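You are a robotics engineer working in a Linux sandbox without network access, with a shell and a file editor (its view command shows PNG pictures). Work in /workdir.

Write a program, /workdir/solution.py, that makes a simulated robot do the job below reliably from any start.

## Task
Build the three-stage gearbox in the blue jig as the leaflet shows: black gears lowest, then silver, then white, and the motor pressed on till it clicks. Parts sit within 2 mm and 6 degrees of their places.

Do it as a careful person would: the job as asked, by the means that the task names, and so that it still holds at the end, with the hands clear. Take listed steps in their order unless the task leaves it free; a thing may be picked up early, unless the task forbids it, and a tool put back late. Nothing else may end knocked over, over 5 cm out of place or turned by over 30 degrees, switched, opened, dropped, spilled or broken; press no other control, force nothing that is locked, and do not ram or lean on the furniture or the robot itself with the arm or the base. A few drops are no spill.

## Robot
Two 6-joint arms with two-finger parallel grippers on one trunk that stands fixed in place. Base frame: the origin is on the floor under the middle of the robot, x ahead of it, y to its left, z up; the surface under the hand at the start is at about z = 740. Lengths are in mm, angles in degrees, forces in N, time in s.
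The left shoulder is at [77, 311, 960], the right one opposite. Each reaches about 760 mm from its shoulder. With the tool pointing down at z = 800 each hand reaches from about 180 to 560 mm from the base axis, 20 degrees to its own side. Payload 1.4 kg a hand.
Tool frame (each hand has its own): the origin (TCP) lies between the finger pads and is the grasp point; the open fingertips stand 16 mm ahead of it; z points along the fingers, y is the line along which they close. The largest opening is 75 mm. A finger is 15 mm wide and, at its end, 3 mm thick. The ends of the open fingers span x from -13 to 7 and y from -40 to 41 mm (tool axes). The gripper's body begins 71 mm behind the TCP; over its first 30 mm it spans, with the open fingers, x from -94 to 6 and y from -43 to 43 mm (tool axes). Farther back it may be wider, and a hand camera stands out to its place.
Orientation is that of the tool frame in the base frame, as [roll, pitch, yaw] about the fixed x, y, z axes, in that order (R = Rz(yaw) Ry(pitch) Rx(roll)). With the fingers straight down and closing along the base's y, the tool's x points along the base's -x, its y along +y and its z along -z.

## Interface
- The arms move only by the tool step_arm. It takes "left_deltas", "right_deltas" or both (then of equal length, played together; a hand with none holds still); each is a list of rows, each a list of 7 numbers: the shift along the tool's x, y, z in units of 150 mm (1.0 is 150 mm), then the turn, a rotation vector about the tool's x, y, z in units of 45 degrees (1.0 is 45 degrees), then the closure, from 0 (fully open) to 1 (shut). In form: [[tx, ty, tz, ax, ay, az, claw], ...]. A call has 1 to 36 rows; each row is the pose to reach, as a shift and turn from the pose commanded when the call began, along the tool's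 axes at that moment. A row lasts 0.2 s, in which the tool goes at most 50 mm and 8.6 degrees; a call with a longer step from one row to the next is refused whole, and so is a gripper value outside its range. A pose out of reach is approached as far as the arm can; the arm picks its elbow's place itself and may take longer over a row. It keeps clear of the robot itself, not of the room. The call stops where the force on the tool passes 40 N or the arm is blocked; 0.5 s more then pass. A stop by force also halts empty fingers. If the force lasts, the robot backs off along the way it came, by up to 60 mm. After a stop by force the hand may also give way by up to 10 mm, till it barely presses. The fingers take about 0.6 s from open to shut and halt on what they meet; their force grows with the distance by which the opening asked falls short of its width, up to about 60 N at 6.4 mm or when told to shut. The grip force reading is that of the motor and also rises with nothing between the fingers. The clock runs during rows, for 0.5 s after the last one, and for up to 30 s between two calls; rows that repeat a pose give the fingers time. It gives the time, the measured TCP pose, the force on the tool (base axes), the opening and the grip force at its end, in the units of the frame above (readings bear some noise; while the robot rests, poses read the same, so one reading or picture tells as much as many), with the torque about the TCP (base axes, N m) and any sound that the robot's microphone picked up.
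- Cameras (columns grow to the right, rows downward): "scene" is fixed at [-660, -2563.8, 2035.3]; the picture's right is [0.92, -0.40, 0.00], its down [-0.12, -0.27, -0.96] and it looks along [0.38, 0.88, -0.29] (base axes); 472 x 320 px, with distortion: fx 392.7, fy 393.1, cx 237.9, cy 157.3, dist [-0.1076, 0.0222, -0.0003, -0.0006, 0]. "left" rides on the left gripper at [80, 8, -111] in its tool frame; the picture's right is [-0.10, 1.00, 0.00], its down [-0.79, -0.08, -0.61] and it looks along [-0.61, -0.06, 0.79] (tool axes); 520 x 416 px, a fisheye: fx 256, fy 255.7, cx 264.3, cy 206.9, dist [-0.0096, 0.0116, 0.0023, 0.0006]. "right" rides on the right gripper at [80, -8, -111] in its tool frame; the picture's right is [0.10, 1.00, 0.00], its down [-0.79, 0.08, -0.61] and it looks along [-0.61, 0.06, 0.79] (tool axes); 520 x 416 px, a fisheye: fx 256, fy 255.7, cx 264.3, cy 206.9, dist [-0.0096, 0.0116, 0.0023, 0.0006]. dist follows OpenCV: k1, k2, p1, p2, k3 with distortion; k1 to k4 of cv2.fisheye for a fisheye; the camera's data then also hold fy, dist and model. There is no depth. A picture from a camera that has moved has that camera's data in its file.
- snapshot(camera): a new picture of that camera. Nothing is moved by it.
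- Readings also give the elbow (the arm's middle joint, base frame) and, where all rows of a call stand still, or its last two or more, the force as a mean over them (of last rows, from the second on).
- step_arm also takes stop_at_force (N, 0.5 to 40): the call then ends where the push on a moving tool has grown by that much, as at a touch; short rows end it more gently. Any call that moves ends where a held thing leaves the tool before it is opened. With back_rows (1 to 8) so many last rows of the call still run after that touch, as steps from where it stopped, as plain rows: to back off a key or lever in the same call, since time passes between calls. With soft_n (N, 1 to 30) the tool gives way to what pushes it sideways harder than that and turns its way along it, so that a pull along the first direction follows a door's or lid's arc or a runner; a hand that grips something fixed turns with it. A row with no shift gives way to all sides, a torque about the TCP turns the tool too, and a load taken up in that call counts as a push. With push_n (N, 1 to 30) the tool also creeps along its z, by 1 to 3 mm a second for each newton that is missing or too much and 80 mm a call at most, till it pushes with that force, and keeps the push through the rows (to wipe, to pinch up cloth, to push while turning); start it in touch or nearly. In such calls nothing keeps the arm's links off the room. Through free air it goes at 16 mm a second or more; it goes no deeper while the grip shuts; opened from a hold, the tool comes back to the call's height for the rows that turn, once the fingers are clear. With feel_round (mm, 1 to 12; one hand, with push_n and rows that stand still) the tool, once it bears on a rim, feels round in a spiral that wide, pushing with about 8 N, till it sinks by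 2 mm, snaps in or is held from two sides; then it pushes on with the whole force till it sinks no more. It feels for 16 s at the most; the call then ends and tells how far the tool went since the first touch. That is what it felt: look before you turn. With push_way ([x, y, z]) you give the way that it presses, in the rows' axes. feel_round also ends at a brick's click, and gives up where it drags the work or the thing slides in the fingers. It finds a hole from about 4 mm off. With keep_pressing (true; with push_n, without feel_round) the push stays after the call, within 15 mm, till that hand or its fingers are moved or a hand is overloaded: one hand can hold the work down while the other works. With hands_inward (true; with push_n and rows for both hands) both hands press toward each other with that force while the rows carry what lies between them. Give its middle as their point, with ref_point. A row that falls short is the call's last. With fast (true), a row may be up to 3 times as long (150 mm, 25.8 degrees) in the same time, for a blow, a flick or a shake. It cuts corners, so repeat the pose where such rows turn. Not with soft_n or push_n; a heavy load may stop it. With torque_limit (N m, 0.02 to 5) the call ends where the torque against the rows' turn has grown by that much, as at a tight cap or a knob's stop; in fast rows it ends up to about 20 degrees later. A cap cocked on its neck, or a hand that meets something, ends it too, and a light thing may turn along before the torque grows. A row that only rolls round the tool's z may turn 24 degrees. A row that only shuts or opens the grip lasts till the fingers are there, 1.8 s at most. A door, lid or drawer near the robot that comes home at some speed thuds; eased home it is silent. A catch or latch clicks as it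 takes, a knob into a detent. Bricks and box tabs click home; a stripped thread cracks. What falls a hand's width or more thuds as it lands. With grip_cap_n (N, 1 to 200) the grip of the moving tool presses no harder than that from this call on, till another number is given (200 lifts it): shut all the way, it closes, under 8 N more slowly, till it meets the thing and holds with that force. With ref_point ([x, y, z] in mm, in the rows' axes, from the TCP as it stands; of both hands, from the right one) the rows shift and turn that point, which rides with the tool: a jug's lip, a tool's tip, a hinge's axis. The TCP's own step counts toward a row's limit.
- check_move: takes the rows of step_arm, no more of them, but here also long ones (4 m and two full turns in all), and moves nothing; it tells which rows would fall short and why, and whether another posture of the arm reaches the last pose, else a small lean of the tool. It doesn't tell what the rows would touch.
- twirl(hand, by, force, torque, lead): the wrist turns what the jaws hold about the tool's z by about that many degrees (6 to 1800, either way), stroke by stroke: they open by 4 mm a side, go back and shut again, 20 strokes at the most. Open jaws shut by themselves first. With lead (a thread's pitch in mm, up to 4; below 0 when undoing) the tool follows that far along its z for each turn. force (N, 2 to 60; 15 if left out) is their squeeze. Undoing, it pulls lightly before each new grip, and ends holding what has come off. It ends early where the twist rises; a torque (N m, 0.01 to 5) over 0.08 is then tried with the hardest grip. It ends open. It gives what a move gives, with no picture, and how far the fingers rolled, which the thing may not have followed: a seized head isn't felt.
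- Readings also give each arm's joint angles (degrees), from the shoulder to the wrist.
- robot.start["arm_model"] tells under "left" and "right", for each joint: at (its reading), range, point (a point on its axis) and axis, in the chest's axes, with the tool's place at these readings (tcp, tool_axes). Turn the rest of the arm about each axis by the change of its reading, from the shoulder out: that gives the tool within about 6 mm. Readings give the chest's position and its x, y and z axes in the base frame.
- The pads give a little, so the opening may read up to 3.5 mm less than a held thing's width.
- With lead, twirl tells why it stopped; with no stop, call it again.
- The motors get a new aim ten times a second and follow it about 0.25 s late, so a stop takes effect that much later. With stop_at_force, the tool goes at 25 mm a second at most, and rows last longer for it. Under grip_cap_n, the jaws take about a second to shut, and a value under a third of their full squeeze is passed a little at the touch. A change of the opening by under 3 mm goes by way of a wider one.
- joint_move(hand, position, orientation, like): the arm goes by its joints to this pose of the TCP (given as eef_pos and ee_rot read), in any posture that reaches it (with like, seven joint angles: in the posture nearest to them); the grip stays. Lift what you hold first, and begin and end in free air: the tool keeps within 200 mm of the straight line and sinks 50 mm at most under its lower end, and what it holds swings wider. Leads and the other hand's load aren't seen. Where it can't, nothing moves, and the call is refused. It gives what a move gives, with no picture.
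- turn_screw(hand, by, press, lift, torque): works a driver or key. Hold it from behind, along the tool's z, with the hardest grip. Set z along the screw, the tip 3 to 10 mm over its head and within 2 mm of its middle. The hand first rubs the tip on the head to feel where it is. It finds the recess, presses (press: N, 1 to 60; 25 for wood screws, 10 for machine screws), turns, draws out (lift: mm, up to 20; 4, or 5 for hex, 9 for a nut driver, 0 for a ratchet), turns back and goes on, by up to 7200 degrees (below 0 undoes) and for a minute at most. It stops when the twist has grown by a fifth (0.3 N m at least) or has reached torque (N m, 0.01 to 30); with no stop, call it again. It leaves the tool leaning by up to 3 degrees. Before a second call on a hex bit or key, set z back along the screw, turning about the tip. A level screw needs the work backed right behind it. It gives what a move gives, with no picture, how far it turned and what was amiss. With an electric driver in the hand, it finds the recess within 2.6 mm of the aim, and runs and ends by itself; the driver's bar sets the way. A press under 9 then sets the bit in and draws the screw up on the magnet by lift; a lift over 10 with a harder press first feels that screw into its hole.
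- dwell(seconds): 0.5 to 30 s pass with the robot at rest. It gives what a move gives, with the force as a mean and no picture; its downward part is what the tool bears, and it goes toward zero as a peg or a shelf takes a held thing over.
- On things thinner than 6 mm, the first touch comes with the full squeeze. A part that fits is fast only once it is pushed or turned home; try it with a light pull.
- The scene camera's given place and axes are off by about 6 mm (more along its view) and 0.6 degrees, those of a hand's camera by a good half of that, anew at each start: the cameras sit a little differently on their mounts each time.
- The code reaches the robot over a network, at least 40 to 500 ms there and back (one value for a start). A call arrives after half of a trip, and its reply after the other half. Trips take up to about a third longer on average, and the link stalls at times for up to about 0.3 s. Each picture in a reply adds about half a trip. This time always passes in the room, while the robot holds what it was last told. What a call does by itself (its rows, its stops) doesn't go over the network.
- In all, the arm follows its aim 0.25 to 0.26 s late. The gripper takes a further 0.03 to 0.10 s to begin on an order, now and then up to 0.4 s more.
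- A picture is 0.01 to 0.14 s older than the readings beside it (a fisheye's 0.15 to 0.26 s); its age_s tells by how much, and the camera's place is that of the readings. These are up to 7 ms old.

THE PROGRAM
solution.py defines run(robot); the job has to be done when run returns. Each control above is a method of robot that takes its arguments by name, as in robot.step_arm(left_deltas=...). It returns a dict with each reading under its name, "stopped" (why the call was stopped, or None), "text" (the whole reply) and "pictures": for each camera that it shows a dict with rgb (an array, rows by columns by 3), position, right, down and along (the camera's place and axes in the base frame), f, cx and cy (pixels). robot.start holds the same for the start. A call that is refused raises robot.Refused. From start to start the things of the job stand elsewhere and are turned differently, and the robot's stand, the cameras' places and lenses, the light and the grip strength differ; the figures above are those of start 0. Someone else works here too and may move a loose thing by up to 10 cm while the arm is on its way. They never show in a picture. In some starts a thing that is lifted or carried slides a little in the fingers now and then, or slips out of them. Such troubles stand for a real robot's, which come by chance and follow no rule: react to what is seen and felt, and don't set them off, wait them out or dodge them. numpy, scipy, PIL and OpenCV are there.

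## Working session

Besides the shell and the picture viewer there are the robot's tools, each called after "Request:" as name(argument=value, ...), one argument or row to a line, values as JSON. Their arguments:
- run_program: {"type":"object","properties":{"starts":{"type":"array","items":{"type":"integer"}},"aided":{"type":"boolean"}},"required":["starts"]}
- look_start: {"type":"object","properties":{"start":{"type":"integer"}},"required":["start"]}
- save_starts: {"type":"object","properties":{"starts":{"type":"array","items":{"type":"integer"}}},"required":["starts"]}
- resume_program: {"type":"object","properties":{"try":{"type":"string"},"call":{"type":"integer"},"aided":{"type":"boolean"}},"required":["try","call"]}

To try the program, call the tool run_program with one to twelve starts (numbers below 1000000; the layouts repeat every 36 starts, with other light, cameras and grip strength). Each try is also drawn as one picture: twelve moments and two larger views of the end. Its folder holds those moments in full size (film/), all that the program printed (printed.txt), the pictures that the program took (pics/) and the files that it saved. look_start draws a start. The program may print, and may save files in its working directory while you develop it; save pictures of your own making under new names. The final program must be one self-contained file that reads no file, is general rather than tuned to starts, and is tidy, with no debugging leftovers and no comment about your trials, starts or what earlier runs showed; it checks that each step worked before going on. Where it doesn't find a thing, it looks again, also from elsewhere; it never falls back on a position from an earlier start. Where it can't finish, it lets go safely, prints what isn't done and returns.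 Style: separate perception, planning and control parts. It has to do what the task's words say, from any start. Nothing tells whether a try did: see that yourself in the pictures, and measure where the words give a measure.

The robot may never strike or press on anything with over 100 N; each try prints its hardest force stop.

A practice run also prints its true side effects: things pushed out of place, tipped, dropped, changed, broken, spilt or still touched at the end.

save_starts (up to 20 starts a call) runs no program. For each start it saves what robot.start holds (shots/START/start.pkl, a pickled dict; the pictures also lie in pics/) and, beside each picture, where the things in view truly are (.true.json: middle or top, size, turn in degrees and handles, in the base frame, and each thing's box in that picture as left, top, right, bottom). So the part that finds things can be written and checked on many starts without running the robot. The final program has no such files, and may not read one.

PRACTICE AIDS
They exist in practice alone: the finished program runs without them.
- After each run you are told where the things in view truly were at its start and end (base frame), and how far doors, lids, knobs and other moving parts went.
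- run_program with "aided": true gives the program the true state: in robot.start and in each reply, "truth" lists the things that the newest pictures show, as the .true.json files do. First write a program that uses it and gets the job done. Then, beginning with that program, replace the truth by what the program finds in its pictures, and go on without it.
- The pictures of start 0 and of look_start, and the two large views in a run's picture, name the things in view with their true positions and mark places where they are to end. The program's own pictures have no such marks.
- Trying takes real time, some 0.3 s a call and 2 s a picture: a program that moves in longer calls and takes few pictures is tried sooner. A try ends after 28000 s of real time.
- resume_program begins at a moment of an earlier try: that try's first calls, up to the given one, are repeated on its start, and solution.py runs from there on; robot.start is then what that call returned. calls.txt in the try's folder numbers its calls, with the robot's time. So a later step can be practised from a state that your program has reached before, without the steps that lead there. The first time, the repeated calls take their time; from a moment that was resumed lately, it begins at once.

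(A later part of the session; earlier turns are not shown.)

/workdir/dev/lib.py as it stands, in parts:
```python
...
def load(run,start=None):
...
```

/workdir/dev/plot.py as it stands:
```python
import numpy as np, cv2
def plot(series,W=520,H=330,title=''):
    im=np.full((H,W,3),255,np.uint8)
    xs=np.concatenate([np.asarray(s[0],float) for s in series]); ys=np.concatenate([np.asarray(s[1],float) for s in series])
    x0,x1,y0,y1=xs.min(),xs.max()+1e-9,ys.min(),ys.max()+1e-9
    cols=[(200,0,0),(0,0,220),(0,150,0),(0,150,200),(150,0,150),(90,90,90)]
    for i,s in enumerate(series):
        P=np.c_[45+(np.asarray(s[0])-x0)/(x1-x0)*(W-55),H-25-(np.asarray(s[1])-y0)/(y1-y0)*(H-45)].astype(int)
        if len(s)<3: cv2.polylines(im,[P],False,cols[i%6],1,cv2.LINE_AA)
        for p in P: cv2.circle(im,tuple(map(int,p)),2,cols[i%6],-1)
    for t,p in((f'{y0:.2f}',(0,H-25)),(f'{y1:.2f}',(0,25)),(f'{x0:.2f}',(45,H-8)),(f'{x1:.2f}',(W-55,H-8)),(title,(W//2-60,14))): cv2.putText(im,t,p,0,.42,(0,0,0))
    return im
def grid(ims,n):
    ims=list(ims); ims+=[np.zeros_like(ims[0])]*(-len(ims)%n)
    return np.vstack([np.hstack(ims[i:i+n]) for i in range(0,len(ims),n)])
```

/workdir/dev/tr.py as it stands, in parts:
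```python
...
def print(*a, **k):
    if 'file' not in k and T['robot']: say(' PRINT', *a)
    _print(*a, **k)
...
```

```bash
cd /workdir; cat dev/tr.py dev/rec.py dev/build.py dev/ed.py dev/fin.py
```

```text
import sys, time
RESUME = None
T = dict(robot=None, out=open('trace.txt', 'w'), n=0)
KN = {'gear cover': COVER, 'ball bearing': BEARING, 'output spindle': SPINDLE, 'planet carrier': CARRIER, 'geared motor': MOTOR, 'gear tray': TRAY, 'leaflet': LEAFLET, **{k.name + ' gear': k for k in RINGS}, **{c + ' planet gear': PLANET for c in PLANET_SHADES}}
def say(*a): print('%4d' % (T['robot'].base + len(T['robot'].log)), *a, file=T['out'], flush=True)
def hook(cls, name):
    def deco(g):
        f = getattr(cls, name); setattr(cls, name, lambda *a, **k: g(f, *a, **k))
    return deco
def truth_of(t):
    rep = next((l[2] for l in T['robot'].log[::-1] if l[0] == 'snapshot'), {})
    c = [u for u in rep.get('truth') or [] if KN.get(u['name']) is t.kind]
    if not c: return ''
    u = min(c, key=lambda u: length(t.middle() - u['centre']))
    return 'TRUE %s %s z%.0f yaw %.0f tilt %.0f' % (u['name'][:2], u['centre'][:2], u['foot_top_z'][0], u['yaw'], u['tilt'])
def pose_of(p): return '%s yaw %.1f tilt %.1f' % (p[:3, 3].round(1), heading(p[:3, 0]), tilt_of(p))
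@hook(Arm, 'picture')
def _(f, a):
    p = f(a); r = T['robot']; p.note = dict(tag=sys._getframe(2).f_code.co_name, arm=a.name, call=len(r.log) - 1, play=a.play.copy(), opening=a.opening, values=a.sensor.values.copy(), things=[], fits=[], known=[(t.kind.name, t.pose.copy(), bool(t.holder), t.fitted) for t in T['bench'].things])
    if p.note['tag'] == 'look_at_stack': p.note['tag'] = sys._getframe(3).f_code.co_name
    r.notes.append(p.note); return p
@hook(Bench, 'observe')
def _(f, b, p, t):
    T['fit'] = None; ok = f(b, p, t); fit = T['fit']
    p.note['things'].append((t.kind.name, t.pose.copy())); p.note['values'] = p.sensor.values.copy(); p.note['fits'].append((fit.support, fit.surprise))
    if p.note['tag'] != 'pictures' or not ok: say('     see', p.note['tag'], t.kind.name, '%.2f/%.0f' % (fit.support, fit.surprise), '' if ok else 'BAD', *([pose_of(t.pose), truth_of(t)] if t.holder or not t.fitted and t.kind in PARTS else []))
    return ok
@hook(Bench, 'fit')
def _(f, b, p, t, *a):
    fit = T['fit'] = f(b, p, t, *a)
    if sys._getframe(2).f_code.co_name == 'check_seat':
        say('   SEAT', t.kind.name, '%.2f/%.0f' % (fit.support, fit.surprise), difference(fit.pose, t.pose), pose_of(t.pose), truth_of(t)); p.note['things'].append((t.kind.name, fit.pose.copy()))
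    return fit
@hook(Arm, 'settle')
def _(f, a, goal, point, *r, **k):
    n = len(T['robot'].log); e0 = a.error(goal, point); e = f(a, goal, point, *r, **k); say('     settle %.2f in %d' % (e, len(T['robot'].log) - n), e0, a.error(goal, point)); return e
def state():
    s = T['fitter']; return (s.arm.error(s.tool_over(T['seat'], 0), s.tip()) if s.holding and T.get('seat') else s.arm.tool()[:3, 3])
@hook(Arm, 'dip')
def _(f, a, point, depth, **k): q = a.q; z = a.tool()[2, 3]; f(a, point, depth, **k); say('    dip %.1f -> %.1f' % (depth, z - a.tool()[2, 3]), '' if k else state(), 'lack %.2f' % a.dip_lack)
@hook(Arm, 'press')
def _(f, a, point, force, **k):
    try: f(a, point, force, **k)
    finally: say('    press', force, state(), np.array(T['robot'].log[-2][2][a.name + '_force']), a.clicked)
@hook(Arm, 'grip')
def _(f, a, opening): s = state(); f(a, opening); say('    grip %.1f -> %.1f %.0fN' % (opening, a.opening, a.squeeze), s)
@hook(Arm, 'send')
def _(f, a, *r, **k):
    try: f(a, *r, **k)
    except Setback: say('  STOP', a.q, a.reply['text'].split('chest axes')[1][60:500], '|', a.reply['text'].split('clock')[0][:400]); raise
@hook(Planner, 'plan')
def _(f, s, part, goal, *r):
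    p = f(s, part, goal, *r); say('  plan', part.kind.name, '%.2f' % part.shade, pose_of(part.pose), p.arm.name, 'pitch %.0f cost %.1f' % (180 - tilt_of(p.grasp), p.cost), '' if p.relay is None else 'RELAY ' + pose_of(p.relay)); return p
@hook(Fitter, 'inspect')
def _(f, s):
    part = s.part; f(s)
    if not s.part: say('  GONE', part.kind.name, part.middle(), truth_of(part))
@hook(Fitter, 'hover')
def _(f, s, seat, entry, *r): T['seat'] = seat; say('   hover', entry, *r, 'q', s.arm.q.round()); f(s, seat, entry, *r)
@hook(Fitter, 'recover')
def _(f, s, **k): say(' RECOVER', k, s.holding); f(s, **k)
_print = print
def print(*a, **k):
    if 'file' not in k and T['robot']: say(' PRINT', *a)
    _print(*a, **k)
@hook(Scout, 'look_everywhere')
def _(f, s, *r): say(' SURVEY'); f(s, *r)
@hook(Fitter, 'fit')
def _(f, s, seat):
    T['n'] += 1; T['fitter'], T['seat'] = s, None
    if T['n'] < len(s.stack): return s.stack[T['n']]
    r = T['robot']; r.checkpoint(T['n'], s); say('== STEP', T['n'], seat.name, 'clock %.0f cpu %.0f' % (s.scout.arms[0].reply['clock'], time.process_time()), [k.name for k in PARTS if s.bench.lacks(k)])
    return f(s, seat)
@hook(Bench, '__init__')
def _(f, b): f(b); T['bench'] = b
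@hook(Scout, 'explore')
def _(f, s):
    j = f(s); say('jig', pose_of(j.pose)); return j
_plain = run
def run(robot):
    T['robot'] = robot
    if not RESUME: return _plain(robot)
    s = robot.restore(*RESUME); T['bench'] = s.bench; build(s, s.stack[0])
    for a in s.scout.arms: s.scout.park(a)
import pickle, time, traceback, io, os
np.set_printoptions(precision=2, suppress=True, linewidth=200)
_run = run
class Recorder:
    def __init__(s, robot):
        s._r = robot; s.start = robot.start; s.Refused = robot.Refused; s.log = []; s.notes = []; s.base = 0; s.checks = {}
    def __getattr__(s, name):
        f = getattr(s._r, name)
        def call(**kw):
            t = time.time()
            try: out = f(**kw)
            except s.Refused as e:
                s.log.append((name, kw, str(e), 0)); raise
            o = dict(out)
            if o.get('pictures'): o['pictures'] = {k: {**p, 'rgb': cv2.imencode('.png', p['rgb'])[1]} for k, p in o['pictures'].items()}
            s.log.append((name, kw, o, time.time() - t)); return out
        return call
    def checkpoint(s, tag, state):
        class P(pickle.Pickler):
            def persistent_id(p, o):
                if o is s: return 'robot'
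                if isinstance(o, Kind): return 'kind ' + o.name
                if isinstance(o, type) and globals().get(o.__name__) is o: return 'class ' + o.__name__
        b = io.BytesIO(); P(b, 2).dump(state); s.checks[tag] = (s.base + len(s.log), b.getvalue())
    def restore(s, run, tag):
        n, data = pickle.load(open(f'/workdir/runs/{run}/checks.pkl', 'rb'))[tag]; s.base = n
        class U(pickle.Unpickler):
            def persistent_load(u, i):
                if i == 'robot': return s
                if i[:5] == 'class': return globals()[i[6:]]
                return next(k for k in [JIG, KIT_PLATE, TRAY, LEAFLET, STAND, *PARTS] if k.name == i[5:])
        return U(io.BytesIO(data)).load()
def run(robot):
    r = Recorder(robot); t = time.time()
    try: _run(r)
    except Exception: print(traceback.format_exc()[-900:])
    pickle.dump((r.start, r.log, r.notes), open('rec.pkl', 'wb')); pickle.dump(r.checks, open('checks.pkl', 'wb'))
    print('calls', len(r.log), 'pics', sum(l[0] == 'snapshot' for l in r.log), 'real %.0f cpu %.0f' % (time.time() - t, time.process_time()))
"""build.py [extra dev files]: src/*.py (+ extras, + recorder) -> solution.py ; 'final' = no extras"""
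import sys,glob
def source(): return ''.join(open(f).read() for f in sorted(glob.glob('/workdir/src/*.py')))
if __name__=='__main__':
    s=source()
    if sys.argv[1:]!=['final']:
        for f in sys.argv[1:]+['rec']: s+='\n\n'+open(f'/workdir/dev/{f}.py').read()
    open('/workdir/solution.py','w').write(s); compile(s,'solution.py','exec'); print(s.count('\n'),'lines')
def sub(f,a,b,n=1):
    f=f'/workdir/{f}.py' if '/' in f else f'/workdir/src/{f}.py'; s=open(f).read(); assert s.count(a)>=1,(f,a); open(f,'w').write(s.replace(a,b) if n==0 else s.replace(a,b,n))
def between(f,a,b,new):
    f=f'/workdir/{f}.py' if '/' in f else f'/workdir/src/{f}.py'; s=open(f).read(); i=s.index(a); j=s.index(b,i+1) if b else len(s); open(f,'w').write(s[:i]+new+s[j:])
"""fin.py RUN...: last true place of each thing near the jig (from aided truth)"""
import sys,pickle,numpy as np
for run in sys.argv[1:]:
    st,log,notes=pickle.load(open(f'/workdir/runs/{run}/rec.pkl','rb')); jig=None; last={}; n=0
    for i,l in enumerate(log):
        if l[0]!='snapshot' or not isinstance(l[2],dict): continue
        T=l[2].get('truth') or []
        for u in T:
            if u['name']=='gear cover' and abs(u['foot_top_z'][0]-762)<1.5: jig=np.round(np.array(u['centre'][:2])/25)*25
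        if jig is None: continue
        for u in T:
            d=np.array(u['centre'][:2])-jig; z=u['foot_top_z'][0]
            if np.hypot(*d)<25 and z<838:
                pl='planet gear' in u['name']; a=np.degrees(np.arctan2(d[1],d[0])); k=int(round(a/120))%3 if pl else (z>812 if 'carrier' in u['name'] else 0)
                if pl: d=d-16*np.array([np.cos(k*2.0944),np.sin(k*2.0944)])
                last[(u['name'],int(k))]=(z,d,u['yaw'],u['tilt'],i)
    print(run,jig); row=[]
    for (nm,k),(z,d,yaw,tilt,i) in sorted(last.items(),key=lambda e:e[1][0]):
        per=120 if 'carrier' in nm or 'spindle' in nm else 180
        y='' if 'planet gear' in nm or 'bearing' in nm else ' y%+.0f'%((yaw+90+per/2)%per-per/2)
        row.append('%s z%.0f(%+.0f,%+.0f)%s%s'%(''.join(w[:2] for w in nm.split()[:2]),z,*d,y,' t%.0f'%tilt if tilt>1 else ''))
    print('  ','; '.join(row))
```

```bash
cd /workdir; cat dev/p3.py dev/p2.py dev/h1.py; sed -n 1,70p dev/lib.py; ls shots | tr '\n' ' '; ls runs | tail -12 | tr '\n' ' '
```

```text
"""planner harness on cached benches: p3.py [tilt]"""
from lib import *
cv2.setNumThreads(1)
BN=pickle.load(open('/workdir/dev/benches.pkl','rb'))
SEATZ={COVER:22,BEARING:51,SPINDLE:13,PLANET:64,RINGS[0]:56,CARRIER:64.5,RINGS[1]:74,RINGS[2]:89,MOTOR:95}
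def bench(r):
    things,corners,st=BN[r]; b=Bench(); b.table.corners=corners; arms=[Arm(FakeStart(st),n,b.belief) for n in('right','left')]
    for k,T,sh in things: b.add(Thing(KINDS[k],T,shade=sh),[1]*6)
    return b,Planner(b,arms)
def goal(b,kind): return b.things[0].pose@shift(z=SEATZ[kind]+{SPINDLE:3,CARRIER:3.5,BEARING:1.5}.get(kind,0))@turn('z',-90*(kind.period==120))
def desc(P,b,t):
    try: p=P.plan(t,goal(b,t.kind)); return '%s:%s%.0f/%.0f%s'%(t.kind.name[:2],p.arm.name[0],180-tilt_of(p.grasp),p.cost,'' if p.relay is None else '*' if tilt_of(p.relay)<5 else '**')
    except Setback as e: return t.kind.name[:2]+':FAIL'
def go(r):
    b,P=bench(r); out=[]; t0=time.time()
    if sys.argv[1:]==['tilt']:
        for kind,tilt in((SPINDLE,69),(CARRIER,31),(COVER,62),(MOTOR,25)):
            t=next(t for t in b.things if t.kind is kind); keep=t.place; rs=np.random.RandomState(len(r)+int(r[9:]))
            for way in rs.uniform(0,360,2):
                att=turn('z',way)@turn('y',tilt); t.place=shift(*keep[:2,3],b.floor(keep[:3,3])-apply(att,kind.shape.rims)[:,2].min())@att; out.append(desc(P,b,t))
            t.place=keep
    else: out=[d for d in [desc(P,b,t) for t in b.loose_parts()] if 'FAIL' in d or int(d.strip('*').split('/')[1])>20]
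    print(r[9:],'%.0fs'%(time.time()-t0),' '.join(out),flush=True)
if __name__=='__main__':
    from multiprocessing import Pool
    with Pool(2) as P: P.map(go,RUNS,1)
"""cache of detected benches for the planner harness"""
from d1 import *
cv2.setNumThreads(1)
def go(r):
    b,f=detect(r); st=load(r)[0]
    for p in st['pictures'].values(): p['rgb']=None
    return r,([(t.kind.name,t.pose,t.shade) for t in b.things],b.table.corners,st)
from multiprocessing import Pool
with Pool(2,maxtasksperchild=1) as P: pickle.dump(dict(P.map(go,RUNS,1)),open('/workdir/dev/benches.pkl','wb'))
from lib import *
import collections
# held part: believed - true, relative to the jig, in ray axes
rows=collections.defaultdict(list); V=os.environ.get('V')
for run in sys.argv[1:]:
    st,log,notes=pickle.load(open(f'/workdir/runs/{run}/rec.pkl','rb'))
    import copy
    arms={n:Arm(FakeStart(load_start(run)),n,Belief()) for n in('right','left')}
    for n in notes:
        if n['tag'] not in('insert','hover'): continue
        held=[k for k in n['known'] if k[2]]
        if not held or not n['things']: continue
        name,pose=n['things'][-1]; k=KINDS[name]
        if name!=held[0][0]: continue
        rep=log[n['call']][2]; c=[u for u in rep.get('truth') or [] if KN.get(u['name']) is k]
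        if not c: continue
        mid=apply(pose,k.shape.middle); u=min(c,key=lambda u:length(mid-u['centre']))
        jig=[p for nm,p in n['things'] if nm=='jig']
        if not jig: continue
        je=jig[0][:3,3]-np.r_[np.round((jig[0][:2,3]-(25,0))/50)*50+(25,0),740]
        low=apply(pose,k.shape.rims)[:,2].min()
        zt=(u['foot_top_z'][0]+u['foot_top_z'][1])/2; zb=mid[2]
        e=np.r_[mid[:2]-u['centre'][:2],zb-zt]-je
        eye=np.array(rep['pictures'][n['arm']]['position']); ray=mid-eye; ray/=length(ray); lat=np.cross(ray,(0,0,1)); lat/=length(lat); up=np.cross(lat,ray); fw=np.cross((0,0,1),lat)
        r=[e@ray,e@lat,e@up,e@fw,e[2],tilt_of(pose)-u['tilt'],np.diff(u['foot_top_z'])[0]]
        rows[name].append(r)
        if V and V in name: print(run,n['call']+1,n['tag'],name,np.array(r),'%.2f/%.0f'%n['fits'][-1])
for k,r in rows.items():
    r=np.array(r); m=np.median(r,0); print('%-12s %3d'%(k,len(r)),'ray lat up | fw z tilt h: med',m,'mad',1.48*np.median(abs(r-m),0))
import os; os.environ['OMP_NUM_THREADS']=os.environ['OPENBLAS_NUM_THREADS']='1'
import sys,glob,pickle,time,json; sys.path.insert(0,'/workdir/dev')
for _f in sorted(glob.glob('/workdir/src/*.py')): exec(compile(open(_f).read(),_f,'exec'))
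from plot import grid,plot
np.set_printoptions(precision=2,suppress=True,linewidth=200)
def mkpic(data,sen,play,opening):
    p=Picture(data,sen,opening); p.q=data['q']; p.play=play; p.place(); return p
def load(run,start=None):
    st,log,notes=pickle.load(open(f'/workdir/runs/{run}/rec.pkl','rb'))
    st0=load_start(start) if start else st; arms={n:Arm(FakeStart(st0),n,Belief()) for n in('right','left')}; last=dict(left=st,right=st)
    for l in log:
        if isinstance(l[2],dict):
            for n in arms:
                if n+'_eef_pos' in l[2]: last[n]=l[2]
            for n,p in (l[2].get('pictures') or {}).items():
                p['rgb']=cv2.imdecode(p['rgb'],1)
                if n in arms: arms[n].read(last[n]); p['q']=arms[n].q
    return st,log,notes
def bgr(p,gamma=.75): return np.ascontiguousarray((255*(np.asarray(p)[...,::-1]/255.)**gamma).astype(np.uint8))
class FakeStart:
    def __init__(s,st): s.start=st
def setup(run):
    st,log,notes=load(run); B=Belief(); arms={n:Arm(FakeStart(st),n,B) for n in('right','left')}
    pics=[]
    for n in notes:
        rep=log[n[2]][2]; p=mkpic(rep['pictures'][n[1]],arms[n[1]].sensor,n[3],n[4]); p.tag=n[0]; p.name=n[1]; p.truth=rep.get('truth'); pics.append(p)
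    return B,arms,pics
def draw(p,things,sc=3,half=75,gamma=.75,text='',others=None,c=None):
    uv=np.vstack([visible_edges(p,t,[o for o in (others or things) if o is not t])[0] for t in things])
    if c is None: c=p.project(apply(things[0].pose,things[0].kind.shape.middle))
    c=np.clip(np.array(c).astype(int),half,[520-half,416-half]); x0,y0=c-half
    im=cv2.resize(bgr(p.rgb[y0:y0+2*half,x0:x0+2*half],gamma),None,fx=sc,fy=sc,interpolation=cv2.INTER_CUBIC)
    for u in ((uv-[x0,y0]+.5)*sc-.5): cv2.circle(im,(int(round(u[0])),int(round(u[1]))),1 if sc>2.5 else 0,(0,0,255),-1)
    im=np.ascontiguousarray(im[::-1,::-1]); cv2.putText(im,text,(3,16),0,.5,(0,255,255),1); return im
RUNS=['011_start0','011_start1','011_start5']+[f'012_start{s}' for s in(2,3,4,7,10,14,16,17,18,20,22)]
def ready(run):
    B,arms,pics=setup(run); vals,J=pickle.load(open('/workdir/dev/calibs.pkl','rb'))[run]
    for n,a in arms.items(): a.sensor.values[:]=vals[n]
    for p in pics: p.place()
    return B,arms,pics,J
def truths(pics):
    th={}
    for p in pics:
        for t in p.truth or []: th[(t['name'],tuple(t['centre']))]=t
    return list(th.values())
def orthoT(pics,T,x0,x1,y0,y1,res,pw=8):
    X,Y=np.meshgrid(np.arange(x0,x1,res),np.arange(y1,y0,-res)); P=apply(T,np.dstack([X,Y,0*X]).reshape(-1,3)); acc=np.zeros((len(P),3)); W=np.zeros(len(P))
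    for p in pics:
        d=length(P-p.eye); w=p.shows(P,4)*((p.eye[2]-P[:,2])/d**2*300)**pw
        im=cv2.remap(p.rgb,p.project(P).reshape(*X.shape,2).astype(np.float32),None,cv2.INTER_CUBIC).reshape(-1,3); acc+=im*w[:,None]; W+=w
    return np.clip(acc/(W[:,None]+1e-30),0,255).reshape(*X.shape,3)
KN={'gear cover':COVER,'ball bearing':BEARING,'output spindle':SPINDLE,'planet carrier':CARRIER,'geared motor':MOTOR,'gear tray':TRAY,'leaflet':LEAFLET,**{k.name+" gear":k for k in RINGS},**{c+" planet gear":PLANET for c in PLANET_SHADES}}
def truth_thing(t):
    k=KN[t['name']]; return Thing(k,shift(*t['centre'][:2],t['foot_top_z'][0])@turn('z',t['yaw']+(90 if k in(SPINDLE,CARRIER,LEAFLET) else 0)))
def rows_for(B,p,t): return B.rows((t,np.eye(6)),(p.sensor,-p.sensor.camera_jacobian(p,t.pose[:3,3])))
KINDS={**{k.name:k for k in [JIG,KIT_PLATE,TRAY,LEAFLET,*PARTS]},**{c+' planet':PLANET for c in PLANET_SHADES}}
def shots(run,start=None):
    st,log,notes=load(run,start); st0=load_start(start) if start else st; B=Belief(); arms={n:Arm(FakeStart(st0),n,B) for n in('right','left')}; out=[]
    import copy
    for n in notes:
        if not isinstance(n,dict): continue
        sen=copy.copy(arms[n['arm']].sensor); sen.values=n['values']; rep=log[n['call']][2]
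        p=mkpic(rep['pictures'][n['arm']],sen,n['play'],n['opening']); p.tag=n['tag']; p.name=n['arm']; p.truth=rep.get('truth'); p.things=[Thing(KINDS[k],T) for k,T in n['things']]; p.call=n['call']; out.append(p)
    return out
def crop(p,sc=3,half=60,marks=True,gamma=.75):
    c=p.project(p.things[-1].middle()) if p.things else p.project(apply(p.tool,[0,0,14]))
    ts=p.things if marks and p.things else [Thing(PLANET,shift(z=-1000))]
    return draw(p,ts,sc,half,gamma,f'{p.call} {p.tag}',c=c)
def load_start(run):
    st=pickle.load(open(f'/workdir/runs/{run}/rec.pkl','rb'))[0]; return st
0 1 10 11 12 13 14 15 16 17 18 19 2 20 21 22 23 3 4 5 6 7 8 9 c024_start1 c024_start14 c024_start20 c024_start4 c025_start0 c025_start1 c025_start14 c025_start18 c025_start20 c025_start3 c025_start4 c025_start7 
```

```bash
cd /workdir; python3 - <<'E'
import json,glob,numpy as np
for s in range(24):
    T={}
    for f in glob.glob(f'shots/{s}/**/*.true.json',recursive=True):
        d=json.load(open(f)); d=d if isinstance(d,list) else d.get('things',d)
        for u in d: T[(u['name'],tuple(np.round(u['centre'][:2])))]=u
    print(s,[(u['name'][:6],u['foot_top_z'][0]) for u in T.values() if u['name'] in('ball bearing','output spindle','planet carrier','gear cover','geared motor')])
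E
```

```text
0 [('gear c', 740.0), ('ball b', 740.0), ('output', 746.0), ('planet', 746.0), ('planet', 746.0)]
1 [('gear c', 740.0), ('ball b', 740.0), ('output', 740.0), ('planet', 746.0), ('planet', 746.0)]
2 [('gear c', 746.0), ('ball b', 740.0), ('output', 740.0), ('planet', 740.0), ('planet', 740.0)]
3 [('gear c', 746.0), ('ball b', 740.0), ('output', 740.0), ('planet', 746.0), ('planet', 740.0)]
4 [('gear c', 740.0), ('ball b', 740.0), ('output', 740.0), ('planet', 746.0), ('planet', 746.0)]
5 [('gear c', 746.0), ('ball b', 740.0), ('output', 740.0), ('planet', 740.0), ('planet', 740.0), ('geared', 740.0)]
6 [('gear c', 740.0), ('ball b', 740.0), ('output', 740.0), ('planet', 740.0), ('planet', 740.0)]
7 [('gear c', 746.0), ('ball b', 740.0), ('output', 740.0), ('planet', 740.0), ('planet', 740.0)]
8 [('gear c', 740.0), ('ball b', 740.0), ('output', 740.0), ('planet', 746.0), ('planet', 740.0)]
9 [('gear c', 740.0), ('ball b', 740.0), ('output', 740.0), ('planet', 740.0), ('planet', 740.0)]
10 [('gear c', 740.0), ('ball b', 740.0), ('output', 746.0), ('planet', 729.0), ('planet', 740.0)]
11 [('gear c', 740.0), ('ball b', 740.0), ('output', 746.0), ('planet', 740.0), ('planet', 740.0)]
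12 [('gear c', 740.0), ('ball b', 740.0), ('output', 740.0), ('planet', 740.0), ('planet', 746.0)]
13 [('gear c', 740.0), ('ball b', 740.0), ('output', 740.0), ('planet', 746.0), ('planet', 740.0)]
14 [('gear c', 740.0), ('ball b', 740.0), ('output', 740.0), ('planet', 740.0), ('planet', 740.0)]
15 [('gear c', 746.0), ('ball b', 740.0), ('output', 740.0), ('planet', 740.0), ('planet', 740.0)]
16 [('gear c', 734.0), ('ball b', 740.0), ('output', 740.0), ('planet', 740.0), ('planet', 746.0)]
17 [('gear c', 720.0), ('ball b', 740.0), ('output', 740.0), ('planet', 746.0), ('planet', 740.0)]
18 [('gear c', 740.0), ('ball b', 740.0), ('output', 740.0), ('planet', 740.0), ('planet', 746.0)]
19 [('gear c', 740.0), ('ball b', 740.0), ('output', 746.0), ('planet', 740.0), ('planet', 740.0)]
20 [('gear c', 740.0), ('ball b', 740.0), ('output', 740.0), ('planet', 739.0), ('planet', 740.0)]
21 [('gear c', 740.0), ('ball b', 740.0), ('output', 746.0), ('planet', 746.0), ('planet', 740.0)]
22 [('gear c', 740.0), ('ball b', 740.0), ('output', 746.0), ('planet', 740.0), ('planet', 728.0)]
23 [('gear c', 740.0), ('ball b', 740.0), ('output', 740.0), ('planet', 740.0), ('planet', 740.0)]
```

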